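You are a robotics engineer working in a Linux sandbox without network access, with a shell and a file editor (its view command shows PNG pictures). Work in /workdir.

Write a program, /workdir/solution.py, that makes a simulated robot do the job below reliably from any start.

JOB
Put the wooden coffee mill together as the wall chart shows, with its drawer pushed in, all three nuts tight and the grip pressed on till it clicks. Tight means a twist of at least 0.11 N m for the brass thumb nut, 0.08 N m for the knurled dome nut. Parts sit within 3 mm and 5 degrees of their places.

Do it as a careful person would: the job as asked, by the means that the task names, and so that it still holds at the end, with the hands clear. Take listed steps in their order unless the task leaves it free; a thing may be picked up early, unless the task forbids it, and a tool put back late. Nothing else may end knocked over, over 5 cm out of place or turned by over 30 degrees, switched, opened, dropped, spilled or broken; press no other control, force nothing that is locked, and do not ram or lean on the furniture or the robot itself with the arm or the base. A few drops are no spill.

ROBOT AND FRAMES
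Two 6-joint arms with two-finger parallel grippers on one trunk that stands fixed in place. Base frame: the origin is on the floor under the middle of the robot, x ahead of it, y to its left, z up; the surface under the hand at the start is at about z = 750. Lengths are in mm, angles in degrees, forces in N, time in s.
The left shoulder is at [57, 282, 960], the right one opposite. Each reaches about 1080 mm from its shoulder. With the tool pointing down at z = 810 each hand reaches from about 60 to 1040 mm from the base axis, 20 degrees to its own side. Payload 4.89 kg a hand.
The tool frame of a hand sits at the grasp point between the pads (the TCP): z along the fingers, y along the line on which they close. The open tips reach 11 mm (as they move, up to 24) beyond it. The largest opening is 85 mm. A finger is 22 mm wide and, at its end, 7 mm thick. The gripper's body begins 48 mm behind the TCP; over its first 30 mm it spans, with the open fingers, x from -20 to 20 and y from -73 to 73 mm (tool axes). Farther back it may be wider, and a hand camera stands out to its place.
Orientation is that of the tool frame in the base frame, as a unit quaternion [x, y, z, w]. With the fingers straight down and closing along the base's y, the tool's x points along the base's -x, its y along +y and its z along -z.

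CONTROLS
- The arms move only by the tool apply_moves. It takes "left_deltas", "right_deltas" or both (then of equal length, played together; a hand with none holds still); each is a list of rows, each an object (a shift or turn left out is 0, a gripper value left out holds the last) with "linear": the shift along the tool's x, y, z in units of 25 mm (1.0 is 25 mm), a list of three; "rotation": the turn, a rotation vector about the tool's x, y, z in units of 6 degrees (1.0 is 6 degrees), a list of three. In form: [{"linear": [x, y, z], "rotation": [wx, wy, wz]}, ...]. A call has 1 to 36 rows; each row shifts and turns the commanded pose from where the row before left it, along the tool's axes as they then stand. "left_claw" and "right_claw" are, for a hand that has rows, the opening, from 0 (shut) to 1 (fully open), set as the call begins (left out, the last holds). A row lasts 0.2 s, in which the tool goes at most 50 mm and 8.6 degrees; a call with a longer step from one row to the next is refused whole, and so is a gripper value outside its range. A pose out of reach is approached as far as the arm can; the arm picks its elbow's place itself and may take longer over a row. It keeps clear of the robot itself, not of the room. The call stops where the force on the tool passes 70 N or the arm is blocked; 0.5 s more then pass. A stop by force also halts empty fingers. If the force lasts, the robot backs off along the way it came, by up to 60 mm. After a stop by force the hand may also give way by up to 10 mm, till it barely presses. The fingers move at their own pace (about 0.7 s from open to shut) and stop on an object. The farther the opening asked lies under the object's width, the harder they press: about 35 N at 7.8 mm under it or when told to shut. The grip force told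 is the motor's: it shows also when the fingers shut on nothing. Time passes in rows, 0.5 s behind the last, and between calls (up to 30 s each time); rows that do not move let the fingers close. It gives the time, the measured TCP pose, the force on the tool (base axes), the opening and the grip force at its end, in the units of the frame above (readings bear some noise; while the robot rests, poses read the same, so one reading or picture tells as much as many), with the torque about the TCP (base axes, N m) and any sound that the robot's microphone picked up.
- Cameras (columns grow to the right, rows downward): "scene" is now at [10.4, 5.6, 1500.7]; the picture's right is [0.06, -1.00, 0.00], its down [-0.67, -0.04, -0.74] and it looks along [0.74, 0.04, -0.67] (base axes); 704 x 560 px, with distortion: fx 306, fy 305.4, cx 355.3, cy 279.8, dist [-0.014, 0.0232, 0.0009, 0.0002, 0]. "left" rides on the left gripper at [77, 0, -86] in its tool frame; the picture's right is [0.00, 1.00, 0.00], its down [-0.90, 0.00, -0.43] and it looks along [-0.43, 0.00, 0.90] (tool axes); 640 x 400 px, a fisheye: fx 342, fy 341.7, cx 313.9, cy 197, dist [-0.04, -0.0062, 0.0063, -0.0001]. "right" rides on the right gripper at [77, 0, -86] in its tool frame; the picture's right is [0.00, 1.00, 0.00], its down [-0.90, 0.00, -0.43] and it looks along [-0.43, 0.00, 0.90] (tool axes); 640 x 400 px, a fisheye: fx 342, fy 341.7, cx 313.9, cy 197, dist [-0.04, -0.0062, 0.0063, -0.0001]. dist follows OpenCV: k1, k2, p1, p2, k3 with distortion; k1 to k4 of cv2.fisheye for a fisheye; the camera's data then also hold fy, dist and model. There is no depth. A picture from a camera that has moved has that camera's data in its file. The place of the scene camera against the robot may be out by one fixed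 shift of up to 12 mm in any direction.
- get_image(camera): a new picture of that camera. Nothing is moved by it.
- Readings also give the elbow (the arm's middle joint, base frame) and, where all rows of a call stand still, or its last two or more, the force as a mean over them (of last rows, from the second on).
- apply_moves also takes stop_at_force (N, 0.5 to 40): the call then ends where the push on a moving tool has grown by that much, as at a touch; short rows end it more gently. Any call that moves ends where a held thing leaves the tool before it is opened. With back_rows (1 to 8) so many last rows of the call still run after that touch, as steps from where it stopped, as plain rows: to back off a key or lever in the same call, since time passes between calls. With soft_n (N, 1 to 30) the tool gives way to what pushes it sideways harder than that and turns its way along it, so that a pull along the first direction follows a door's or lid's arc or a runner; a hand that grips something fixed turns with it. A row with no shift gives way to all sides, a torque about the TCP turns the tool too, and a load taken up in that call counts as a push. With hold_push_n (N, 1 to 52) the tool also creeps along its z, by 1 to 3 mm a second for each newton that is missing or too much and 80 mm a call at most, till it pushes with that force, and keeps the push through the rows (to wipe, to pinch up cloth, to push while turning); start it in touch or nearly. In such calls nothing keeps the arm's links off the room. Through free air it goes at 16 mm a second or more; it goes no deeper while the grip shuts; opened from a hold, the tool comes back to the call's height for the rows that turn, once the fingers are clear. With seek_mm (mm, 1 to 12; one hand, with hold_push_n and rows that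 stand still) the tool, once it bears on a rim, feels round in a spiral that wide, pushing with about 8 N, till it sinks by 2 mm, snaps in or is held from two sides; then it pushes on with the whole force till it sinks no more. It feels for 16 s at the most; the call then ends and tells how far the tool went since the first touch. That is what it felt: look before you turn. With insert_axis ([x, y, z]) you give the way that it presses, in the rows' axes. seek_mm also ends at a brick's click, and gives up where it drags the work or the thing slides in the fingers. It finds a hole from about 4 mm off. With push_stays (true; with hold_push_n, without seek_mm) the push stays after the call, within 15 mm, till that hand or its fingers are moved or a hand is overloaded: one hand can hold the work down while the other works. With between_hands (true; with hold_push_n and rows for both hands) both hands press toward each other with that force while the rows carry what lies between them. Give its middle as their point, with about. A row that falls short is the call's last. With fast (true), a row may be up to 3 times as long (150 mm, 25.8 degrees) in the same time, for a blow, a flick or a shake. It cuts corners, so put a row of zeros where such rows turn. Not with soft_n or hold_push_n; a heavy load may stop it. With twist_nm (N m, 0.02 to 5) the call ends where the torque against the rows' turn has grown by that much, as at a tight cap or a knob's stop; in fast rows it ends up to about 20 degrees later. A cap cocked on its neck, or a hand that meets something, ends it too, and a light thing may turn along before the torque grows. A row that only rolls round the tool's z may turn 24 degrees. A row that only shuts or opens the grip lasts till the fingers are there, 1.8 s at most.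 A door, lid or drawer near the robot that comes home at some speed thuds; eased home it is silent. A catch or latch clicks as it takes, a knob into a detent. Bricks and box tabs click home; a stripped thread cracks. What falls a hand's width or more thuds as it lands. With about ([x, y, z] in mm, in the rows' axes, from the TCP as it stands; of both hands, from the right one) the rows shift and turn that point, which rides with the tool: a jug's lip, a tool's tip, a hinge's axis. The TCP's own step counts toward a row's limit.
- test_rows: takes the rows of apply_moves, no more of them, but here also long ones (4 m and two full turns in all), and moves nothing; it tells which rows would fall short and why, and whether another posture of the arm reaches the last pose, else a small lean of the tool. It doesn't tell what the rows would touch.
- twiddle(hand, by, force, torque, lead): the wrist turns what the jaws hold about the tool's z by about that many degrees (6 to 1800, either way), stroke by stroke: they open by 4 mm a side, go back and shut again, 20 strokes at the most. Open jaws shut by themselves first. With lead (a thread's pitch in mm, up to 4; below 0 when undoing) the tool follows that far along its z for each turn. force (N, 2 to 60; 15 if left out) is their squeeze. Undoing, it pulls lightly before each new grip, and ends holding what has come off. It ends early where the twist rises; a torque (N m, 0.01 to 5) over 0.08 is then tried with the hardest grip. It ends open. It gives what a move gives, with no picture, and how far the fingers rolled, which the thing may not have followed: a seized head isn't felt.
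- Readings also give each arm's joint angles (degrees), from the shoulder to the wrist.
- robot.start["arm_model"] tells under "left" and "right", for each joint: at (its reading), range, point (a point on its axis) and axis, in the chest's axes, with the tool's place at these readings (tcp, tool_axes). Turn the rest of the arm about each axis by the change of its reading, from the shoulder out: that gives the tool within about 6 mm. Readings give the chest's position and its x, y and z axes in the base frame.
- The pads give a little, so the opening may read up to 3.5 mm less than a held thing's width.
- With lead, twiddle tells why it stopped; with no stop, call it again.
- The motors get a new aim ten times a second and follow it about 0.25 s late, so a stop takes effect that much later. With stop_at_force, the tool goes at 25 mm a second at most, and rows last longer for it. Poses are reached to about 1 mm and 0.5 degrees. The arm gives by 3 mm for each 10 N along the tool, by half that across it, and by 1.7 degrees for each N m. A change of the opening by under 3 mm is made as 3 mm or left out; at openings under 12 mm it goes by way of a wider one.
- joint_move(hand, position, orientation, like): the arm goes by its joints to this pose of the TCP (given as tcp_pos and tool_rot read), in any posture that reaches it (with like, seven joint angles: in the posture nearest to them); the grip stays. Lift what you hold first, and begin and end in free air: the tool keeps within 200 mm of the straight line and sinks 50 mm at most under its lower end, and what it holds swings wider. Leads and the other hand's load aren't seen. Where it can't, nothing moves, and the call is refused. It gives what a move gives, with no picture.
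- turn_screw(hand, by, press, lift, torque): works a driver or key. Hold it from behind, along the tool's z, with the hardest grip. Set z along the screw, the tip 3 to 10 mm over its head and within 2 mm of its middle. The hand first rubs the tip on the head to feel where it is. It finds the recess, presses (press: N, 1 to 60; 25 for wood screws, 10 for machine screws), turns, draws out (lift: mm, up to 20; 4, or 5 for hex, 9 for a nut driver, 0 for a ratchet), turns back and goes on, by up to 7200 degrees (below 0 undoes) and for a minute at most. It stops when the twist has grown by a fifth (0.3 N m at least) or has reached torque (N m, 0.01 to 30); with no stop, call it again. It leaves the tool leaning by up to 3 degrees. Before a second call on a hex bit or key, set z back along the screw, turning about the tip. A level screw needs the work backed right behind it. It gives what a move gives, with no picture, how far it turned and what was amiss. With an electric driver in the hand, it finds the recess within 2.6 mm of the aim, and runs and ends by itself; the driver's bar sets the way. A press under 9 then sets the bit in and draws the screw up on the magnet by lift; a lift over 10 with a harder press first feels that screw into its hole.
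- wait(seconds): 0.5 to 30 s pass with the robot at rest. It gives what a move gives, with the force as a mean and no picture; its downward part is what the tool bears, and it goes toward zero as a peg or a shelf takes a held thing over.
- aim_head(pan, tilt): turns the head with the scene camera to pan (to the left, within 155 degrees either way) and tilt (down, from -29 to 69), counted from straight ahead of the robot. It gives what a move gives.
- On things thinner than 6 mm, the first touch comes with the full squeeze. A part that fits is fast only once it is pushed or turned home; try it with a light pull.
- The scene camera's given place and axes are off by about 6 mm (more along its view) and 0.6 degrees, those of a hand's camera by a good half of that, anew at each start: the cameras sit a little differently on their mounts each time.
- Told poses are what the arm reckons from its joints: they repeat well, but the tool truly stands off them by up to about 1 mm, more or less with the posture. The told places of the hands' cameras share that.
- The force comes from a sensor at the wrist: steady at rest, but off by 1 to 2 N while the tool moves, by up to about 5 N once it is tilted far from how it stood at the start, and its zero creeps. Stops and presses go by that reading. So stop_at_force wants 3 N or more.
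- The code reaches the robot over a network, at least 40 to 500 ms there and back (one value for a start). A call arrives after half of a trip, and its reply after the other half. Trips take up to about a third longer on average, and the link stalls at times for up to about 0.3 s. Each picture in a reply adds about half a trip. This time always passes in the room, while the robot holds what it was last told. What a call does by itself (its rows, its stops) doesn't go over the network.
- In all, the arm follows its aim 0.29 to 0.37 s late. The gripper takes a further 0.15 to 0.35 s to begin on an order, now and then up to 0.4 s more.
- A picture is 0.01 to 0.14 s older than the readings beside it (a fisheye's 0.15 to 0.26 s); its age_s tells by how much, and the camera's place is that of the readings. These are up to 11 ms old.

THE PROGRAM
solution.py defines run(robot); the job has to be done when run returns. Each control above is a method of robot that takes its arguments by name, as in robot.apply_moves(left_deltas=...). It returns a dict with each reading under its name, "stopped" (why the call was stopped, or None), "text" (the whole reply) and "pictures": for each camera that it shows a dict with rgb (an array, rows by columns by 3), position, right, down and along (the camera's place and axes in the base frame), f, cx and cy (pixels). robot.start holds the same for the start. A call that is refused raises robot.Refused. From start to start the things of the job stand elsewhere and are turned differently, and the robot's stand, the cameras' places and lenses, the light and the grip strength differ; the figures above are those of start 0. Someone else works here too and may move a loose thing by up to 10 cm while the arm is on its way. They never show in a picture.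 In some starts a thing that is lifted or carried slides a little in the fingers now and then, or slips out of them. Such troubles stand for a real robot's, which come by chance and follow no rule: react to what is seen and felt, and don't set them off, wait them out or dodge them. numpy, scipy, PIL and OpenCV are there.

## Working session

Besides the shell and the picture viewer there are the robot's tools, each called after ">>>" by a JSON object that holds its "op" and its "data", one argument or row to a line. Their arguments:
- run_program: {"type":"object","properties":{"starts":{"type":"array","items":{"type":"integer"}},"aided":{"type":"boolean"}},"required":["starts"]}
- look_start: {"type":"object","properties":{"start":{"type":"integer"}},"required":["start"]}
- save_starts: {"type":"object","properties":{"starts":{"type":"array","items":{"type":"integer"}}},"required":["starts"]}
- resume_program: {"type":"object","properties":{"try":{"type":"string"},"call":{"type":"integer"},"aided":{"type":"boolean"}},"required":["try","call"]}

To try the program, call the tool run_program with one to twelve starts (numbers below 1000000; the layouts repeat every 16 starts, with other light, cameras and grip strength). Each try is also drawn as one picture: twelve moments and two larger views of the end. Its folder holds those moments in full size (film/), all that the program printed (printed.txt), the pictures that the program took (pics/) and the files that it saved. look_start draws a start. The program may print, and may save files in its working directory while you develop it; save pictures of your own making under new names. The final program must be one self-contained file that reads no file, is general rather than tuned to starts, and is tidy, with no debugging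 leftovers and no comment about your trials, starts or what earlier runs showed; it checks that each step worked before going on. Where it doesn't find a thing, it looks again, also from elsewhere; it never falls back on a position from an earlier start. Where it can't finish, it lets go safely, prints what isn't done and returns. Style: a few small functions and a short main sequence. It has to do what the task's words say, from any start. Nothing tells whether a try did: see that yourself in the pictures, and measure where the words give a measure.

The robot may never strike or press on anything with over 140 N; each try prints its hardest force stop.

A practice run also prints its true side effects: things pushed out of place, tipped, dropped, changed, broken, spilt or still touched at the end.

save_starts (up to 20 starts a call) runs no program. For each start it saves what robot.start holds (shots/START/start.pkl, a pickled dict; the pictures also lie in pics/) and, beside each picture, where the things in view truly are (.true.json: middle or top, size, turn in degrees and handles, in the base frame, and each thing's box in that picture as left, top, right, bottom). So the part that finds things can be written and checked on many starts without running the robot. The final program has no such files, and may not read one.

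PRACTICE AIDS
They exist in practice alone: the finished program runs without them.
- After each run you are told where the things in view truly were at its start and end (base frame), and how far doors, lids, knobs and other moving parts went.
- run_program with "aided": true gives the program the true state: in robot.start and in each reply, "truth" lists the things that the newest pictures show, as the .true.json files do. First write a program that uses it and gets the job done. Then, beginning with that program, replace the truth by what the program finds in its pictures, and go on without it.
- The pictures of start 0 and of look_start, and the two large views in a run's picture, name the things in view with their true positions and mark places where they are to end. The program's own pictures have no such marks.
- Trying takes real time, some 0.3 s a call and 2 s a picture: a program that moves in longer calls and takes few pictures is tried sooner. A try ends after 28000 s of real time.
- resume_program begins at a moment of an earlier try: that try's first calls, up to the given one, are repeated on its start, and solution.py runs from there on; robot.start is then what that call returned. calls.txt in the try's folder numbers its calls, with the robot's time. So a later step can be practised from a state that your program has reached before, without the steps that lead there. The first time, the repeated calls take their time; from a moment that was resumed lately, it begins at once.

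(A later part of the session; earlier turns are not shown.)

```bash
cd /workdir/dev; ls; wc -l p*.py x_*.py; cat build.sh; cat p1_geometry.py p2_vision.py
```

```text
build.sh
d0.py
d2.py
lg.sh
mock.py
mont.py
off.py
old
p1_geometry.py
p2_vision.py
p3_parts.py
p4_hand.py
p5_search.py
p6_bench.py
p7_plan.py
p8_moves.py
p9_job.py
x_debug.py
x_exp.py
x_resume.py
x_tools.py
  160 p1_geometry.py
  160 p2_vision.py
   72 p3_parts.py
  138 p4_hand.py
   80 p5_search.py
   94 p6_bench.py
   86 p7_plan.py
  200 p8_moves.py
  307 p9_job.py
   69 x_debug.py
   59 x_exp.py
   24 x_resume.py
   34 x_tools.py
 1483 total
#!/bin/bash
cd /workdir/dev
if [ "$1" = final ]; then cat p[1-9]*.py > ../solution.py; else cat p[1-9]*.py x_tools.py x_debug.py $1 > ../solution.py; fi
python3 -m py_compile ../solution.py && wc -l ../solution.py
from contextlib import suppress
from itertools import product

import cv2
import numpy as np
from scipy.spatial.transform import Rotation

# ---------------------------------------------------------------- poses (4 x 4, mm and degrees)

X, Y, Z = np.eye(3)


def shift(x=0., y=0., z=0.):
    T = np.eye(4)
    T[:3, 3] = x, y, z
    return T


def turn(x=0., y=0., z=0.):
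    T = np.eye(4)
    T[:3, :3] = Rotation.from_rotvec([x, y, z], degrees=True).as_matrix()
    return T


def carry(T, points):
    return np.asarray(points, float) @ T[:3, :3].T + T[:3, 3]


def rotvec(T):
    return Rotation.from_matrix(T[:3, :3]).as_rotvec(degrees=True)


def heading(v):
    return np.degrees(np.arctan2(v[1], v[0]))


def lean(T):
    return np.degrees(np.arccos(np.clip(T[2, 2], -1, 1)))


def wrap(angle, period=360):
    return (angle + period / 2) % period - period / 2


def unit(v):
    return v / (np.linalg.norm(v, axis=-1, keepdims=True) + 1e-9)


inv, norm = np.linalg.inv, np.linalg.norm

# ---------------------------------------------------------------- solids


def line(a, b, step):
    """Points on a straight edge, each with its direction."""
    a, b = np.asarray(a, float), np.asarray(b, float)
    n = max(1, int(norm(b - a) / step))
    return np.hstack([a + np.outer((np.arange(n) + .5) / n, b - a), np.tile(unit(b - a), (n, 1))])


def circle(x, y, z, r, step):
    a = np.linspace(0, 2 * np.pi, max(10, int(2 * np.pi * r / step)), endpoint=False)
    c, s = np.cos(a), np.sin(a)
    return np.column_stack([x + r * c, y + r * s, z + 0 * a, -s, c, 0 * a])


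class Box:
    """A block between two corners, with upright bores (x, y, radius)."""

    def __init__(self, lo, hi, bores=(), place=np.eye(4)):
        self.lo, self.hi, self.bores, self.place = np.minimum(lo, hi), np.maximum(lo, hi), bores, place
        self.hull = carry(place, [[x, y, z] for x in (lo[0], hi[0]) for y in (lo[1], hi[1]) for z in (lo[2], hi[2])])
        self.back = inv(place)

    def holds(self, P):
        inside = ((P > self.lo + .1) & (P < self.hi - .1)).all(-1)
        for x, y, r in self.bores:
            inside &= np.hypot(P[..., 0] - x, P[..., 1] - y) > r + .1
        return inside

    def edges(self, eye, step):
        corners = carry(self.back, self.hull)
        found = [line(corners[i], corners[i + d], step) for d in (1, 2, 4) for i in range(8) if not i & d]
        return np.vstack(found + [circle(x, y, self.hi[2], r, step / 2) for x, y, r in self.bores])


class Lathe:
    """A closed outline of (radius, height) corners, turned about the z axis."""

    def __init__(self, outline, place=np.eye(4)):
        self.outline, self.place, self.back = np.array(outline, float), place, inv(place)
        self.hull = carry(place, np.vstack([circle(0, 0, z, r, r / 4)[:, :3] for r, z in outline if r]))
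        self.low = self.outline[:, 1].min() - 1
        cells = np.round((self.outline - [0, self.low]) * 10).astype(np.int32)
        section = cv2.fillPoly(np.zeros(cells.max(0)[::-1] + 10, np.uint8), [cells], 1)
        self.section = cv2.erode(section, np.ones((5, 5), np.uint8)).astype(bool)

    def holds(self, P):
        rows, columns = self.section.shape
        return self.section[np.clip((P[..., 2] - self.low) * 10 + .5, 0, rows - 1).astype(int),
                            np.minimum(np.hypot(P[..., 0], P[..., 1]) * 10 + .5, columns - 1).astype(int)]

    def edges(self, eye, step):
        """The sharp rims, and the outline of everything else."""
        found, sides = [], unit(np.roll(self.outline, -1, 0) - self.outline)
        for (r, z), before, after in zip(self.outline, np.roll(sides, 1, 0), sides):
            if r:
                rim = circle(0, 0, z, r, step)
                sight = np.column_stack([rim[:, :2] @ eye[:2] / r - r, eye[2] - rim[:, 2]])
                grazed = (sight @ [before[1], -before[0]]) * (sight @ [after[1], -after[0]]) < 0
                found.append(rim[grazed | (before @ after < .83)])
        for (r0, z0), (r1, z1) in zip(self.outline, self.outline[1:]):
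            if z1 > z0 + 1 and r0 and r1:
                graze = (r0 + (r1 - r0) / (z1 - z0) * (eye[2] - z0)) / (np.hypot(eye[0], eye[1]) + 1e-9)
                for a in np.arctan2(eye[1], eye[0]) + np.arccos(np.clip(graze, -1, 1)) * np.array([-1, 1]):
                    c, s = np.cos(a), np.sin(a)
                    found += [line([r0 * c, r0 * s, z0], [r1 * c, r1 * s, z1], step * .7)] * int(abs(graze) < 1)
        return np.vstack(found)


def tube(r, z0, z1, bore=0., place=np.eye(4)):
    return Lathe([(bore, z0), (r, z0), (r, z1), (bore, z1)], place)


class Shape:
    def __init__(self, *pieces):
        self.pieces = pieces
        self.hull = np.vstack([p.hull for p in pieces])
        self.middle = (self.hull.min(0) + self.hull.max(0)) / 2
        self.radius = norm(self.hull - self.middle, axis=1).max()
        scatter = np.random.default_rng(0).uniform(self.hull.min(0), self.hull.max(0), (600, 3))
        self.core = scatter[self.holds(scatter)][:40]

    def holds(self, points):
        return np.any([p.holds(carry(p.back, points)) for p in self.pieces], 0)

    def hides(self, points, eye):
        """Which of the points cannot be seen from the eye (both in the shape's frame)."""
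        way = unit(eye - points)
        near = ((self.middle - points) * way).sum(1)
        chord = self.radius ** 2 + near ** 2 - ((self.middle - points) ** 2).sum(1)
        maybe = (chord > 0) & (near + self.radius > 0)
        start = np.maximum(near[maybe] - np.sqrt(chord[maybe]), 0)
        end = np.minimum(near[maybe] + np.sqrt(chord[maybe]), norm(eye - points[maybe], axis=1))
        t = start[:, None] + np.outer(end - start, np.linspace(0, 1, 20 + int(self.radius * .6)) ** 1.6)
        probes = points[maybe, None] + t[..., None] * way[maybe, None]
        hidden = np.zeros(len(points), bool)
        hidden[maybe] = self.holds(probes).any(1)
        return hidden

    def edges(self, T, eye, others=(), step=None):
        """The edge points (own frame) and their directions that show from the eye, past other (shape, pose)s."""
        own_eye, found = carry(inv(T), eye), []
        for p in self.pieces:
            e = p.edges(carry(p.back, own_eye), step or 1.2 + self.radius / 25)
            found.append(np.hstack([carry(p.place, e[:, :3]), e[:, 3:] @ p.place[:3, :3].T]))
        e = np.vstack(found)
        for shape, pose in ((self, T), *others):
            e = e[~shape.hides(carry(inv(pose) @ T, e[:, :3]), carry(inv(pose), eye))]
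        return e[:, :3], e[:, 3:]

# ---------------------------------------------------------------- pictures

# Against the table's colour: log(red / green) and log(green / blue), their spreads, least and most brightness.
WOOD, COPPER, BRASS = (.37, .47, .13, .21, .03, 9), (.65, .68, .33, .28, .03, 9), (.27, 1., .11, .3, .03, 9)
BLACK, STEEL, WHITE = (.03, .08, .16, .2, -1, .3), (-.01, .07, .09, .11, .13, 9), (.01, .08, .06, .09, .5, 9)
GREEN, BARE = (-.1, .24, .11, .11, .03, 9), (0, .01, .06, .06, .3, 9)


class View:
    """A hand camera's picture, with the camera's pose and what stands in its way."""

    def __init__(self, picture, pose, white, blockers=()):
        self.pose, self.eye, self.blockers = pose, pose[:3, 3], list(blockers)
        self.focal, self.centre = np.array([picture['f'], picture['fy']]), np.array([picture['cx'], picture['cy']])
        self.dist = np.r_[picture['dist'][::-1], 1]
        self.colour = cv2.GaussianBlur(picture['rgb'].astype(np.float32), (0, 0), .8) / white.astype(np.float32)
        self.tone = np.sqrt(self.colour + .04)
        self.size = np.array(self.colour.shape[1::-1])
        gx, gy = (cv2.Sobel(self.tone, -1, *d, scale=1 / 8) for d in ((1, 0), (0, 1)))
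        self.noise = max(np.percentile(np.hypot(norm(gx, axis=2), norm(gy, axis=2)), 25), .0015)
        across = [norm(gx * np.cos(a) + gy * np.sin(a), axis=2) for a in np.arange(12) * np.pi / 12]
        ridges = [across[k] - 1.2 * across[k - 6] - .7 * cv2.GaussianBlur(across[k], (0, 0), 4) for k in range(12)]
        self.edginess = [self.strength(ridge).astype(np.float32) for ridge in ridges]
        self.spread = {}

    def strength(self, gradient):
        return np.clip((gradient - self.noise) / (.012 + 2 * self.noise), 0, 1)

    def project(self, points):
        q = (points - self.eye) @ self.pose[:3, :3]
        r = np.hypot(q[..., 0], q[..., 1]) + 1e-9
        angle = np.arctan2(r, q[..., 2])
        return self.centre + self.focal * q[..., :2] * (angle * np.polyval(self.dist, angle ** 2) / r)[..., None]

    def shows(self, uv, margin=4):
        return (uv > margin).all(-1) & (uv < self.size - margin).all(-1) & (norm(uv - self.centre, axis=-1) < 335)

    def read(self, image, uv):
        flat = uv.reshape(len(uv), -1, 2).astype(np.float32)
        return cv2.remap(image, flat, None, cv2.INTER_LINEAR, borderMode=cv2.BORDER_REPLICATE).reshape(*uv.shape[:-1], -1)

    def cover(self, things):
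        """Which pixels the (shape, pose)s cover."""
        mask = np.zeros(self.colour.shape[:2], np.uint8)
        for shape, T in things:
            for piece in shape.pieces:
                corners = carry(T, piece.hull)
                if ((corners - self.eye) @ self.pose[:3, 2]).min() > 0:
                    cv2.fillConvexPoly(mask, cv2.convexHull(self.project(corners).round().astype(np.int32)), 1)
        return mask

    def painted(self, paint, others=()):
        """How much each pixel looks like a paint; not a number where something known is in the way."""
        red, green, blue = np.moveaxis(np.log(self.colour + .03), 2, 0)
        a, b, a_spread, b_spread, least, most = paint
        like = np.exp(-(((red - green - a) / a_spread) ** 2 + ((green - blue - b) / b_spread) ** 2) ** 2 / 2)
        like *= np.clip(np.minimum(self.colour[..., 1] - least, most - self.colour[..., 1]) / .08 + .5, 0, 1)
        like[cv2.dilate(self.cover([*self.blockers, *others]), np.ones((3, 3))) > 0] = np.nan
        return like.astype(np.float32)

    def pick(self, image, points):
        """The image's values where the points show; not a number where they do not."""
        uv = self.project(points)
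        u, v = np.moveaxis(np.clip(uv + .5, 0, self.size - 1).astype(int), -1, 0)
        return np.where(self.shows(uv), image[v, u], np.nan)

    def outline(self, shape, T, others=(), step=None):
        """Edge points of a shape that should show: own coordinates, pixels and normals in the picture."""
        points, ways = shape.edges(T, self.eye, (*self.blockers, *others), step)
        uv = self.project(carry(T, points))
        normals = unit(self.project(carry(T, points + .1 * ways)) - uv)[:, ::-1] * [1, -1]
        keep = self.shows(uv)
        return points[keep], uv[keep], normals[keep]

    def support(self, uv, normals, slack):
        """Mean edge strength under outlines (..., n, 2), each point allowed to be off by slack pixels."""
        if slack not in self.spread:
            kernel = cv2.getStructuringElement(cv2.MORPH_ELLIPSE, (2 * slack + 1,) * 2)
            self.spread[slack] = np.stack([cv2.GaussianBlur(cv2.dilate(e, kernel), (0, 0), .3 + slack / 2)
                                           for e in self.edginess])
        way = np.round(np.arctan2(normals[..., 1], normals[..., 0]) * 12 / np.pi).astype(int) % 12
        u, v = np.moveaxis(np.clip(uv + .5, 0, self.size - 1).astype(int), -1, 0)
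        return self.spread[slack][way, v, u].mean(-1)

    def snap(self, uv, normals, reach):
        """How far along its normal each point has to go to lie on an edge, and how clear that edge is."""
        offsets = np.arange(-reach - .75, reach + .8, .25)
        across = uv[:, None] + offsets[:, None] * normals[:, None]
        tone = sum(self.read(self.tone, across + k * normals[:, None, ::-1] * [1, -1]) for k in (-1, 0, 1)) / 3
        slope, offsets = norm(tone[:, 4:] - tone[:, :-4], axis=2), offsets[2:-2]
        peak = (slope[:, 1:-1] >= slope[:, :-2]) & (slope[:, 1:-1] >= slope[:, 2:])
        merit = peak * np.sqrt(slope[:, 1:-1]) * np.exp(-.7 * (offsets[1:-1] / reach) ** 2)
        rows, best = np.arange(len(uv)), merit.argmax(1)
        return offsets[best + 1], self.strength(slope[rows, best + 1]) * peak[rows, best]


def nudge(T, q, frame):
    """The pose T after a shift q[:3] and a turn q[3:] in the given frame."""
    return frame @ shift(*q[:3]) @ turn(*q[3:]) @ inv(frame) @ T


def fit(shape, T, views, give, axes=np.eye(4), pivot=None, others=(), expected=None, reaches=(5, 3, 2, 1.5)):
    """Pulls a pose onto the edges in the views; returns it and the share of its edges that were seen.

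    give: how far the pose may differ from the expected one, along and about the axes (0 holds it)."""
    expected, give = T if expected is None else expected, np.array(give, float)
    frame = axes.copy()
    frame[:3, 3] = carry(expected, shape.middle if pivot is None else pivot)
    off = inv(frame) @ T @ inv(expected) @ frame
    q, free = np.r_[off[:3, 3], rotvec(off)], np.flatnonzero(give)
    for reach in reaches:
        seen = [(view, *view.outline(shape, nudge(expected, q, frame), others)) for view in views]
        seen = [(view, points, uv, normals, *view.snap(uv, normals, reach)) for view, points, uv, normals in seen
                if len(points) > 5]
        if not seen:
            return T, 0.

        def misses(q):
            pose = nudge(expected, q, frame)
            return np.concatenate([((view.project(carry(pose, points)) - uv) * normals).sum(1) - gone
                                   for view, points, uv, normals, gone, _ in seen])

        clear = np.concatenate([s[5] for s in seen])
        miss = misses(q)
        slopes = np.column_stack([(misses(q + .01 * np.eye(6)[k]) - miss) / .01 * give[k] for k in free])
        step = np.zeros(len(free))
        for scale in (1, .5, .3, .3, .3):
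            weight = clear / (1 + ((miss + slopes @ step) / (scale * reach)) ** 2) ** 2 * min(1, 150 / len(clear))
            step = -np.linalg.solve(slopes.T * weight @ slopes + np.eye(len(free)),
                                    slopes.T * weight @ miss + q[free] / give[free])
        q[free] += step * give[free]
    return nudge(expected, q, frame), float(np.mean(clear * np.exp(-((miss + slopes @ step) / 1.2) ** 2)))


def grid(*axes):
    return np.stack(np.meshgrid(*axes, indexing='ij'), -1).reshape(-1, len(axes))


def span(half, step):
    return np.arange(-int(half / step), int(half / step) + 1) * step


def best_shift(shape, T, views, shifts, slack, others=()):
    """The best supported among shifted copies of a pose, and its support."""
    total, count = np.zeros(len(shifts)), 0
    for view in views:
        points, _, normals = view.outline(shape, T, others, 1.5 + shape.radius / 12)
        if len(points) > 5:
            total += view.support(view.project(carry(T, points) + shifts[:, None]), normals, slack) * len(points)
            count += len(points)
    return shift(*shifts[total.argmax()]) @ T, total.max() / max(count, 1)


def best_place(shape, T, views, half, turns, others=()):
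    """The best supported pose within half a width of T, turned about the upright by one of the angles."""
    middle = shift(*carry(T, shape.middle))
    shifts = grid(*[span(half, max(1., half / 12))] * 2, [0])
    return max((best_shift(shape, nudge(T, [0, 0, 0, 0, 0, a], middle), views, shifts, 2, others) for a in turns),
               key=lambda one: one[1])[0]
```

```bash
cd /workdir/dev; cat p3_parts.py p4_hand.py
```

```text
# ---------------------------------------------------------------- the mill and its parts (origin: middle of the underside)

TABLE, TRAY, RIM = 750., 754., 762.
POST = 49.

BODY = Shape(Box([-60, -60, 78], [60, 60, 85.7], [(0, 0, 21.7)]), Box([-60.5, -60.5, 2], [60.5, 60.5, 11]),
             Box([-55, 44.5, 11], [55, 55, 78]), Box([-55, -44.5, 11], [55, -55, 78]),
             Box([-55, -44.5, 48], [-44, 44.5, 78]), Box([44, -44.5, 11], [55, 44.5, 78]),
             tube(3, 85, 140, place=shift(y=POST)), tube(3, 85, 140, place=shift(y=-POST)))
DRAWER = Shape(Box([-8, -46.75, 0], [0, 46.75, 38.5]), Box([0, 37.5, 0], [92.5, 42.6, 34.5]),
               Box([0, -37.5, 0], [92.5, -42.6, 34.5]), Box([87.5, -37.5, 0], [92.5, 37.5, 34.5]),
               Box([0, -37.5, 0], [87.5, 37.5, 4]),
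               Lathe([(0, 0), (3.5, 0), (3.5, 11), (7.5, 12), (7.5, 19), (0, 19)], shift(-8, 0, 19.3) @ turn(y=-90)))
SPINDLE = Shape(Lathe([(0, 0), (4, 0), (4, 13), (15.75, 13), (15.75, 15), (7.75, 37), (0, 37)]), tube(6, 36, 79),
                tube(4, 78, 119))
RING = Shape(Lathe([(17, 0), (21, 0), (21, 12), (27, 12), (27, 21), (15, 21), (10.75, 14)]))
HOPPER = Shape(Lathe([(28, 0), (30, 0), (30, 13), (39.75, 26.5), (39.75, 38), (37.5, 38), (37.5, 27.5), (23.75, 12.75),
                      (16.5, 12.75), (16.5, 10.5), (28, 10.5)]))
BRIDGE = Shape(Box([-59.5, -11, 0], [59.5, 11, 8], [(0, 0, 6.1), (POST, 0, 3.2), (-POST, 0, 3.2)]))
THUMB_NUT = Shape(Lathe([(3, 0), (7, 0), (7, 5), (10.3, 5), (10.3, 14), (3, 14)]))
SPACER = Shape(tube(8, 0, 12, 4.3))
WHEEL = Shape(tube(14.7, 0, 8.7, 4.1))
CRANK = Shape(tube(10, 0, 8.7, 4.1), Box([8, -5.75, 0], [62, 5.75, 8.25]), tube(8.75, 0, 8.7, place=shift(68)),
              tube(3.5, 8.7, 22, place=shift(68)))
DOME_NUT = Shape(Lathe([(0, 0), (10.7, 0), (10.7, 12.5), (9, 16), (6.5, 18.7), (3, 20), (0, 20)]))
GRIP = Shape(Lathe([(4, 0), (9, 0), (9, 10), (13.3, 17.3), (13.3, 26.8), (9.75, 30.5), (5, 33), (0, 33), (0, 14), (4, 14)]))


class Part:
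    """A loose part, and where it is: by itself (pose), on the mill (fitted, in the mill's frame) or neither.

    seat: its place on the mill; snug, proud: how far above that its close fit begins, and it may be let go.
    band, width, spots: the heights between which it is held, its width there, and where that is.
    lies: the (tilt, lift)s in which it can rest, the usual one first; twins: the turns that leave it the same."""

    def __init__(self, name, shape, paint, seat=None, snug=0, band=None, width=0, lies=((0, 0),), twins=range(0, 360, 15),
                 spots=((0, 0),), proud=0.):
        self.name, self.shape, self.paint, self.seat, self.snug, self.proud = name, shape, paint, seat, snug, proud
        self.band, self.width, self.spots, self.lies = band, width, spots, lies
        self.twins, self.round = np.array([turn(z=a) for a in twins]), len(twins) > 2
        self.pose = self.fitted = None

    def resting(self, tilt, lift=0):
        """Its poses at one tilt on the ground, with its middle over the origin."""
        T = turn(y=tilt) @ shift(*-self.shape.middle)
        T = shift(z=lift - carry(T, self.shape.hull)[:, 2].min()) @ T
        step = (360 if tilt % 180 == 0 else 20) if self.round else 10
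        return [turn(z=yaw) @ T for yaw in range(0, 360 if self.round else 360 // len(self.twins), step)]

    def give(self, T):
        """How far a guess at its pose may be corrected."""
        if 5 < lean(T) < 175:
            return [4, 4, 1, 6, 6, 8]
        return [4, 4, 0, 0, 0, 0 if self.round else 8]


def mill_parts():
    """The parts in the order of the wall chart."""
    any_way = (0, 0), (180, 0), (90, 0)
    return [Part('drawer', DRAWER, WOOD, shift(-54.5, 0, 11), 0, (20, 34.5), 5, twins=[0], spots=[(25, -40), (25, 40)]),
            Part('spindle', SPINDLE, STEEL, shift(z=54), 13, (58, 79), 12, ((0, 0), (96.5, 0))),
            Part('grinding ring', RING, STEEL, shift(z=74), 12, (12, 21), 54, any_way[:2], proud=2.5),
            Part('hopper', HOPPER, COPPER, shift(z=86), 10, (26.5, 38), 79.5, ((0, 0), (180, 0), (70, 0))),
            Part('bridge', BRIDGE, BLACK, shift(z=124) @ turn(z=-90), 17, (0, 8), 22, ((0, 7), (0, 0)), [0, 180]),
            Part('left thumb nut', THUMB_NUT, BRASS, shift(0, POST, 132), 8, (5, 14), 20.6, any_way, proud=5.5),
            Part('right thumb nut', THUMB_NUT, BRASS, shift(0, -POST, 132), 8, (5, 14), 20.6, any_way, proud=5.5),
            Part('spacer', SPACER, WHITE, shift(z=134), 39, (0, 12), 16, ((0, 0), (90, 0))),
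            Part('setting wheel', WHEEL, STEEL, shift(z=146), 27, (0, 8.7), 29.4),
            Part('crank', CRANK, BLACK, shift(z=155) @ turn(z=-15), 18, (0, 8.25), 11.5, twins=[0], spots=[(24, 0), (36, 0)]),
            Part('dome nut', DOME_NUT, STEEL, shift(z=164), 10, (0, 12.5), 21.4, ((0, 0), (90, 0)), proud=8.7),
            Part('grip', GRIP, WOOD, None, 14, (17.3, 26.8), 26.6, ((90, 0), (76, 0), (0, 0), (180, 0)), proud=8.)]

# ---------------------------------------------------------------- the hands

DOWN = turn(y=180)
OPEN = 85.


def tool(yaw, tilt=0., roll=0.):
    """Fingers down, tilted towards the heading yaw; the camera rides on the other side."""
    return turn(z=yaw) @ turn(y=-tilt) @ turn(x=roll) @ DOWN


def fingertip(gap):
    """How far the fingers reach beyond the TCP."""
    return np.sqrt(57 ** 2 - (gap / 2 - 5.7) ** 2) - 32.7


def mirrored(boxes):
    return Shape(*[Box(np.multiply(lo, [1, s, 1]), np.multiply(hi, [1, s, 1])) for lo, hi in boxes for s in (-1, 1)])


def finger_boxes(gap):
    g, tip = gap / 2, fingertip(gap)
    return [([-11, g, tip - 40], [11, g + 7.5, tip]), ([-13, g + 5, tip - 50], [13, g + 14, tip - 18]),
            ([-20, g, tip - 62], [20, g + 34, tip - 38])]


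class PadEdges(Shape):
    """The edges of the open pads that the hand's own camera sees."""

    def __init__(self):
        self.middle, self.radius = np.zeros(3), 50
        ends = [((-11, 42.55, -24.5), (-11, 42.55, 9)), ((-9, 42.55, 11), (9, 42.55, 11)), ((11, 43.7, -24.5), (11, 43.7, 9)),
                ((11, 50.05, -24.5), (11, 50.05, 1)), ((11, 44.55, -26.5), (11, 48.55, -26.5))]
        self.lines = np.vstack([line(*np.multiply(pair, [1, s, 1]), 1.) for pair in ends for s in (-1, 1)])

    def edges(self, T, eye, others=(), step=None):
        return self.lines[:, :3], self.lines[:, 3:]


def between(a, b, pace):
    """Poses from a to b, one for each row. The yaw never passes the back, where the wrist would run out."""
    ends = [np.r_[T[:3, 3], Rotation.from_matrix((T @ DOWN)[:3, :3]).as_euler('ZYX', degrees=True)] for T in (a, b)]
    way = ends[1] - ends[0]
    n = int(max(norm(way[:3]) / pace, norm(way[3:]) / min(7.5, pace))) + 1
    return [shift(*q[:3]) @ tool(q[3], -q[4], q[5]) for q in ends[0] + np.outer(np.arange(1, n + 1) / n, way)]


class Mishap(Exception):
    """A step went wrong in a way that another try may mend."""


class Hand:
    """One arm with its camera. load is the part that it holds, held that part's pose in the tool frame."""

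    def __init__(self, robot, side):
        self.robot, self.side, self.outward = robot, side, 1 if side == 'left' else -1
        self.load, self.held, self.heard = None, None, ''
        self.note(robot.start)
        self.aim = self.home = self.pose
        self.calibrate(robot.start['pictures'][side])

    def note(self, reply):
        self.pose = shift(*reply[self.side + '_tcp_pos'])
        self.pose[:3, :3] = Rotation.from_quat(reply[self.side + '_tool_rot']).as_matrix()
        self.gap, self.force = reply[self.side + '_finger_gap'], np.array(reply[self.side + '_force'])
        self.heard += ' '.join(line for line in reply['text'].splitlines() if 'heard' in line)
        return reply

    def calibrate(self, picture):
        """Finds how the camera really sits on the hand from where the open pads show."""
        told = shift(*picture['position'])
        told[:3, :3] = Rotation.from_matrix(np.column_stack([picture[k] for k in ('right', 'down', 'along')])).as_matrix()
        told = inv(self.pose) @ told
        self.white = np.median(picture['rgb'][60:160, 200:440].reshape(-1, 3), 0)
        pads, views = PadEdges(), [View(picture, told, self.white)]
        T, _ = best_shift(pads, np.eye(4), views, grid(span(8, 1), span(8, 1), span(16, 1.5)) @ told[:3, :3].T, 2)
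        T, _ = fit(pads, T, views, [4, 4, 6, .3, .3, .3], told, told[:3, 3], expected=np.eye(4))
        self.mount = inv(T) @ told

    def look(self):
        picture = self.robot.get_image(camera=self.side)['pictures'][self.side]
        return View(picture, self.pose @ self.mount, self.white, [(mirrored(finger_boxes(self.gap)), self.pose)])

    def stretch(self, T):
        """How far the arm has to stretch for a pose, as a share of its length."""
        x, y, z = np.moveaxis(T[..., :3, 3] - 242 * T[..., :3, 2] - [60, 420 * self.outward, 960], -1, 0)
        return np.hypot(np.sqrt(np.maximum(x ** 2 + y ** 2 - 134 ** 2, 0)) - 100, z) / 817

    def within_reach(self, T):
        """The pose, drawn in towards the shoulder as far as need be."""
        while self.stretch(T) > .985:
            T = shift(*5 * unit([60, 420 * self.outward, 960] - T[:3, 3])) @ T
        return T

    def move(self, *goals, pace=45., gap=None, **options):
        """Goes through the poses; tells whether the hand got to the last one unhindered."""
        path = [self.aim]
        for goal in goals:
            path += between(path[-1], goal, pace)
        if gap is not None:
            options[self.side + '_claw'] = float(np.clip(gap / OPEN, 0, 1))
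        for first in range(0, len(path) - 1, 36):
            piece = path[first:first + 37]
            steps = [inv(a) @ b for a, b in zip(piece, piece[1:])]
            options[self.side + '_deltas'] = [{'linear': (s[:3, 3] / 25).tolist(), 'rotation': (rotvec(s) / 6).tolist()}
                                              for s in steps]
            self.reply = self.note(self.robot.apply_moves(**options))
            self.aim = min(piece, key=lambda T: norm((T - self.pose)[:3, 3])) if self.reply['stopped'] else piece[-1]
            short = (self.pose - self.aim)[:3, 3]
            if norm(short) > .7:
                self.aim = shift(*short) @ self.aim
            if norm(rotvec(inv(self.aim) @ self.pose)) > 1.5:
                self.aim = self.pose
            if self.load and self.gap < self.load.width - min(4.5, self.load.width / 2):
                part = self.give_up_load()
                raise Mishap(f'the {part.name} slipped out of the fingers')
            if self.reply['stopped'] or norm(short) > 8:
                return False
        return True

    def fingers(self, gap):
        self.move(self.aim, gap=gap)

    def twiddle(self, **options):
        """Turns what is between the fingers, then rolls the open hand back to where it began; returns the report."""
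        before = self.reply[self.side + '_joint angles'][-1]
        reply = self.note(self.robot.twiddle(hand=self.side, **options))
        back = (reply[self.side + '_joint angles'][-1] - before) * self.outward
        rows = [{'rotation': [0, 0, back / 6 / (abs(back) // 20 + 1)]}] * int(abs(back) // 20 + 1)
        self.reply = self.note(self.robot.apply_moves(**{self.side + '_deltas': rows}))
        self.aim = self.pose
        return reply['text']

    def give_up_load(self):
        part, self.load = self.load, None
        part.pose = self.pose @ self.held
        return part
```

```bash
cd /workdir/dev; cat p5_search.py p6_bench.py p7_plan.py
```

```text
# ---------------------------------------------------------------- finding things


def paint_share(view, paint, points):
    """The mean likeness of the points (..., n, 3) that show, marked down where few of them do."""
    like = view.pick(paint, points)
    return np.nansum(like, -1) / np.maximum(np.isfinite(like).sum(-1), .6 * points.shape[-2])


def sweep(shape, view, paint, cells, rests):
    """Tries the resting poses on all the cells; yields the best guess of each tile and pose, with its merit."""
    slack = 2 if shape.radius < 45 else 3
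    about = cv2.blur(np.nan_to_num(paint), (int(shape.radius),) * 2)
    cells = cells[view.pick(about, cells + carry(rests[0], shape.middle)) > .1]
    tiles = (cells[:, :2] // 50) @ [1, 1000]
    for tile in np.unique(tiles):
        for T in rests:
            here = cells[tiles == tile]
            share = paint_share(view, paint, here[:, None] + carry(T, shape.core[:20]))
            here, share = here[share > .4], share[share > .4]
            if len(here):
                points, _, normals = view.outline(shape, shift(*here.mean(0)) @ T, step=2 + shape.radius / 10)
                if len(points) > 12:
                    uv = view.project(carry(T, points) + here[:, None])
                    merit = (view.support(uv, normals, slack) - .4 * view.support(uv, normals[:, ::-1] * [1, -1], slack)) * share ** .5
                    yield merit.max(), shift(*here[merit.argmax()]) @ T


def standing_out(view, paint, shape, T):
    """How well a shape is filled with its paint and set off from calm surroundings in the picture."""
    cover, free = view.cover([(shape, T)]), np.isfinite(paint)
    inside = (cover > 0) & free
    around = (cv2.dilate(cover, np.ones((21, 21))) > cv2.dilate(cover, np.ones((7, 7)))) & free
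    if min(inside.sum(), around.sum()) < 30:
        return 0.
    calm = 1 - np.max([edges[around] for edges in view.edginess], 0).mean()
    tones, beside = (view.tone[where][::1 + where.sum() // 150] for where in (inside, around))
    off = tones[:, None] - beside
    alike = abs(off.mean(2)) + 4 * norm(off - off.mean(2, keepdims=True), axis=2) < .07
    distinct = 1 - np.minimum(alike.mean(1) * 6, 1).mean()
    return paint_share(view, paint, carry(T, shape.core)) * calm * (.2 + .8 * distinct) * min(1, 1.3 * inside.sum() / cover.sum())


def judge(part, T, views, paints, others):
    """Fits a guess to the two views that show it best; returns the pose and a score from 0 to 1."""
    shape, core, scores = part.shape, carry(T, part.shape.core), []
    worth = {view: np.isfinite(view.pick(paints[view], core)).mean() / norm(view.eye - core[0]) for view in views}
    best = [view for view in sorted(views, key=worth.get)[-2:] if worth[view] >= .6 * max(worth.values())]
    give = np.array(part.give(T))
    T = best_place(shape, T, best, 3 + shape.radius / 25, span(give[5], 150 / shape.radius), others)
    for view in best:
        T, score = fit(shape, T, [view], give, others=others)
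        scores.append(score * standing_out(view, paints[view], shape, T) ** .5)
    return T, np.mean(scores)


def search(part, views, cells, others, rests, hunches=()):
    """Looks for a part on the cells; returns (pose, score from 0 to 1)s, the likeliest first."""
    paints, tries = {view: view.painted(part.paint, others) for view in views}, [(T, 1.15) for T in hunches]
    for view in views:
        guesses = sorted(sweep(part.shape, view, paints[view], cells, rests), key=lambda guess: -guess[0])
        tries += [(T, 1) for merit, T in guesses[:4] if merit > .6 * guesses[0][0]]
    found = [(T, score * trust) for guess, trust in tries for T, score in [judge(part, guess, views, paints, others)]]
    return sorted(found + [(None, 0.)], key=lambda one: -one[1])


def find_tray(view):
    """The green tray in front of a camera, as its shape and pose."""
    cells = grid(span(250, 1), span(250, 1), [RIM - 2]) + [view.eye[0] + 130, view.eye[1], 0]
    green = (view.pick(view.painted(GREEN), cells) > .5).reshape(501, 501).astype(np.uint8)
    green = cv2.morphologyEx(cv2.morphologyEx(green, cv2.MORPH_OPEN, np.ones((3, 3))), cv2.MORPH_CLOSE, np.ones((13, 13)))
    blobs = cv2.findContours(green.T.copy(), cv2.RETR_EXTERNAL, cv2.CHAIN_APPROX_SIMPLE)[0]
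    for blob in sorted(blobs, key=cv2.contourArea)[-1:]:
        middle, size, angle = cv2.minAreaRect(blob)
        if min(size) > 100:
            x, y = np.array(size) / 2
            rims = [Box([s * (x - 3.5), -y, 0], [s * x, y, RIM - TABLE]) for s in (-1, 1)]
            rims += [Box([-x, s * (y - 3.5), 0], [x, s * y, RIM - TABLE]) for s in (-1, 1)]
            return Shape(Box([-x, -y, 0], [x, y, TRAY - TABLE]), *rims), shift(*(cells[0, :2] + middle), TABLE) @ turn(z=angle)

# ---------------------------------------------------------------- what stands where

SURE, LIKELY = .4, .25


class Bench:
    """The hands and all that is known of the table. Fitted parts go with the mill."""

    def __init__(self, robot):
        self.hands = self.left, self.right = Hand(robot, 'left'), Hand(robot, 'right')
        self.mill, self.parts = Part('body', BODY, WOOD, twins=[0]), mill_parts()
        self.trays, self.bumps, self.first_views, self.middle = [], [], [], None

    def things(self, *but):
        """The (shape, pose)s of the mill and of the parts that are not in a hand."""
        found = [(part, part.pose if part.fitted is None else self.mill.pose @ part.fitted)
                 for part in (self.mill, *self.parts)]
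        return [(part.shape, T) for part, T in found if T is not None and part not in but]

    def on_tray(self, points):
        inside = np.zeros(len(points), bool)
        for shape, T in self.trays:
            inside |= (abs(carry(inv(T), points)[:, :2]) < shape.hull.max(0)[:2]).all(1)
        return inside

    def known_ground(self, points):
        """Which points lie on, between or before the trays, where no stray things stand."""
        (left, _), (right, _) = corners = [(carry(T, shape.hull), T) for shape, T in self.trays]
        far = np.where(points[..., 1] > left[:, 1].min(), left[:, 0].max(), right[:, 0].max())
        front = min(left[:, 0].min(), right[:, 0].min())
        within = (points[..., 1] < left[:, 1].max()) & (points[..., 1] > right[:, 1].min()) & (points[..., 0] < far)
        return within | (points[..., 0] < front - 10)

    def laid_out(self, points):
        """Which points lie where the parts are laid out: on the trays, or on the table before the mill."""
        ahead = points[:, 0] - self.middle[0, 3]
        return self.on_tray(points) | self.known_ground(points) & (ahead < -65) & (ahead > -240) & (abs(points[:, 1] - self.middle[1, 3]) < 290)

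    def cells(self, centre, half, step):
        """Points on the ground round a centre."""
        points = grid(span(half, step), span(half, step), [TABLE]) + [*centre[:2], 0]
        points[self.on_tray(points), 2] = TRAY
        return points

    def nearer_hand(self, T):
        return self.left if T[1, 3] > self.mill.pose[1, 3] else self.right

    def other(self, hand):
        return self.right if hand is self.left else self.left

    def find_mill(self, views, centre, half, yaws=span(30, 7.5), others=()):
        rests = [turn(z=yaw) for yaw in yaws]
        T, score = search(self.mill, views, grid(span(half, 5), span(half, 5), [TABLE]) + [*centre[:2], 0], others, rests)[0]
        if score > LIKELY:
            self.mill.pose = T
        return score > LIKELY

    def check_mill(self, hand, view):
        """Corrects the mill's pose by a view of this hand; tells whether it stood where it was thought to."""
        load = [(hand.load.shape, hand.pose @ hand.held)] if hand.load else []
        T, score = fit(BODY, self.mill.pose, [view], [3, 3, 0, 0, 0, 3], others=self.things(self.mill) + load)
        if score > SURE:
            self.mill.pose = T
            return True
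        was = self.mill.pose
        if not self.find_mill([view, self.other(hand).look()], was[:3, 3], 130, heading(was[:3, 0]) + span(45, 7.5), load):
            raise Mishap('the mill is not where it was')
        return norm((self.mill.pose - was)[:3, 3]) < 5

    def find(self, part, views, cells, need, lies=None, hunches=()):
        """Looks for a loose part, passing over look-alikes that have been there from the beginning."""
        rests = [T for lie in lies or part.lies for T in part.resting(*lie)]
        found = search(part, views, cells, self.things(part), rests, hunches)[:3]
        T, score = max(((T, score - (score > need and self.fixture(part, T))) for T, score in found), key=lambda one: one[1])
        if score > need:
            part.pose = T
        return score > need

    def fixture(self, part, T):
        """How well a pose away from where the parts were laid out fits the first views, too."""
        if self.laid_out(carry(T, [part.shape.middle]))[0]:
            return 0.
        return judge(part, T, self.first_views, {view: view.painted(part.paint) for view in self.first_views}, [])[1]

    def free_spot(self, hand, part):
        """A bare place before the tray on this hand's side, well away from other things."""
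        shape, T = self.trays[hand is self.right]
        spots = grid(span(40, 20), span(80, 20), [TABLE]) + [carry(T, shape.hull)[:, 0].min() - 100, T[1, 3] + 60 * hand.outward, 0]
        patches = spots[:, None] + grid(span(40, 5), span(40, 5), [0])
        bare = np.fmax.reduce([view.pick(view.painted(BARE), patches) for view in self.first_views])
        room = np.min([norm(spots - carry(T, shape.middle), axis=1) - shape.radius for shape, T in self.things(part)], 0)
        merit = 20 * (bare > .3).mean(1) + np.minimum(room, 80) / 20 - norm(spots - spots.mean(0), axis=1) / 200
        return shift(*spots[merit.argmax()])

# ---------------------------------------------------------------- choosing how to hold a part

TOO_HARD = 60


def opening(part):
    return min(OPEN, part.width + 9)


def hand_points(part):
    """Points on those faces of the hand that can point down, as it opens and shuts on a part."""
    inner, outer, tip = part.width / 2, opening(part) / 2, fingertip(part.width)
    boxes = [([-11, inner, tip - 20], [11, outer + 7.5, tip], 4), ([-13, inner, tip - 40], [13, outer + 14, tip - 18], 6),
             ([-20, inner, -60], [20, outer + 34, tip - 38], 7), ([-20, 0, -78], [20, min(73, outer + 45), -48], 6),
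             ([-42, 0, -160], [42, 45, -78], 14), ([20, 0, -120], [100, 22, -76], 8), ([-60, 0, -300], [60, 70, -160], 35)]
    found = []
    for lo, hi, step in boxes:
        points = grid(*[np.linspace(a, b, int((b - a) / step) + 2) for a, b in zip(lo, hi)])
        found.append(points[(points[:, 0] == lo[0]) | (points[:, 0] == hi[0]) | (points[:, 2] == hi[2])])
    return np.vstack(found + [points * [1, -1, 1] for points in found])


def relief(things, corner):
    """How high the things stand, on a millimetre grid that begins at the corner."""
    heights = np.full((700, 700), TABLE, np.float32)
    hulls = [carry(T, piece.hull) for shape, T in things for piece in shape.pieces]
    for hull in sorted(hulls, key=lambda hull: hull[:, 2].max()):
        cv2.fillConvexPoly(heights, cv2.convexHull((hull[:, :2] - corner).round().astype(np.int32)), hull[:, 2].max())
    return heights


def hindrance(bench, hand, part, poses):
    """What speaks against coming straight down to each of the tool poses with this part."""
    flat = poses.reshape(-1, 4, 4)
    yaw, leaning = wrap(heading(flat[:, :3, 1].T) - 90), np.degrees(np.arccos(np.clip(-flat[:, 2, 2], -1, 1)))
    cost = leaning / 25 + np.maximum(leaning - 45, 0) / 8 + abs(yaw + 45 * hand.outward) / 200
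    stretch = hand.stretch(shift(z=70) @ flat)
    cost += 100 * np.maximum(stretch - .95, 0)
    cost[(stretch > .99) | (abs(yaw) > 140) | (leaning > 68) | (abs(flat[:, 2, 1]) > .17)] = np.inf
    corner, points = flat[0, :2, 3] - 350, hand_points(part).astype(np.float32)
    heights = relief(bench.things(part) + bench.trays + bench.bumps, corner)
    layers = [(cv2.dilate(heights, cv2.getStructuringElement(cv2.MORPH_ELLIPSE, (2 * wide + 1,) * 2)) + up, weight)
              for wide, up, weight in ((1, .5, 200), (2, 1, 10), (4, 1.5, 3), (8, 2.5, 1))]
    unknown = ~bench.known_ground(grid(np.arange(700), np.arange(700)) + corner).reshape(700, 700).T
    layers.append((cv2.erode(unknown.astype(np.uint8), np.ones((21, 21))) * (TABLE + 100), 8))
    for some in np.array_split(np.flatnonzero(np.isfinite(cost)), 30):
        placed = points @ flat[some, :3, :3].transpose(0, 2, 1) + flat[some, None, :3, 3]
        cell = np.clip(placed[..., :2] - corner + .5, 0, 699).astype(int) @ [1, 700]
        for layer, weight in layers:
            cost[some] += weight * np.clip((layer.ravel()[cell] - placed[..., 2]).max(1) / 1.5, 0, 1)
    return cost.reshape(poses.shape[:-2])


def holds(part):
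    """Tool poses in a part's frame that grasp it, and how poor a grasp each one is."""
    (low, high), tip = part.band, fingertip(part.width)
    yaws, tilts = (0, 180)[:1 + (len(part.twins) < 2)], (0, 15, -15, 25, -25, 35, -35, 45, -45, 60, -60, 90, -90, 135, -135)
    found, cost = [], []
    for (x, y), yaw, tilt, aside, deep in product(part.spots, yaws, tilts, (0, -6, 6), np.arange(-4, (high - low) / 2 + 6, 1.2)):
        hold = shift(x, y, (low + high) / 2) @ tool(yaw, tilt) @ shift(aside, 0, deep - tip)
        touch = carry(inv(hold), grid([x], [y], np.linspace(low, high, 20)))
        overlap = (high - low) * np.clip(np.minimum(11 - abs(touch[:, 0]), tip - touch[:, 2]) / 6, 0, 1).mean()
        if overlap > .7:
            found.append(hold)
            cost.append(10 / overlap + abs(aside) / 4 + deep / 30 + (abs(x) > 30))
    return np.array(found), np.array(cost)


def level(part):
    """A part's pose; a round one is spun about its axis till its y axis is level."""
    T = part.pose
    return shift(*T[:3, 3]) @ turn(z=heading(T[:3, 2]) * (1 < lean(T) < 179)) @ turn(y=lean(T)) if part.round else T


def plan_grasp(bench, hand, part, targets):
    """The best tool pose to take a part in, so that it can be set down at one of the targets, and its cost."""
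    grips, cost = holds(part)
    picks = level(part) @ part.twins[:, None] @ grips
    cost = cost + hindrance(bench, hand, part, picks) + (2 - picks[..., :3, 1] @ hand.aim[:3, 1]) / 4
    usable = np.flatnonzero(cost.min(0) < TOO_HARD)
    if not len(usable):
        return None, np.inf
    puts = hindrance(bench, hand, part, np.array(targets)[:, None] @ grips[usable])
    picks, cost = picks[:, usable], cost[:, usable] + puts.min(0)
    return picks.reshape(-1, 4, 4)[cost.argmin()], cost.min()
```

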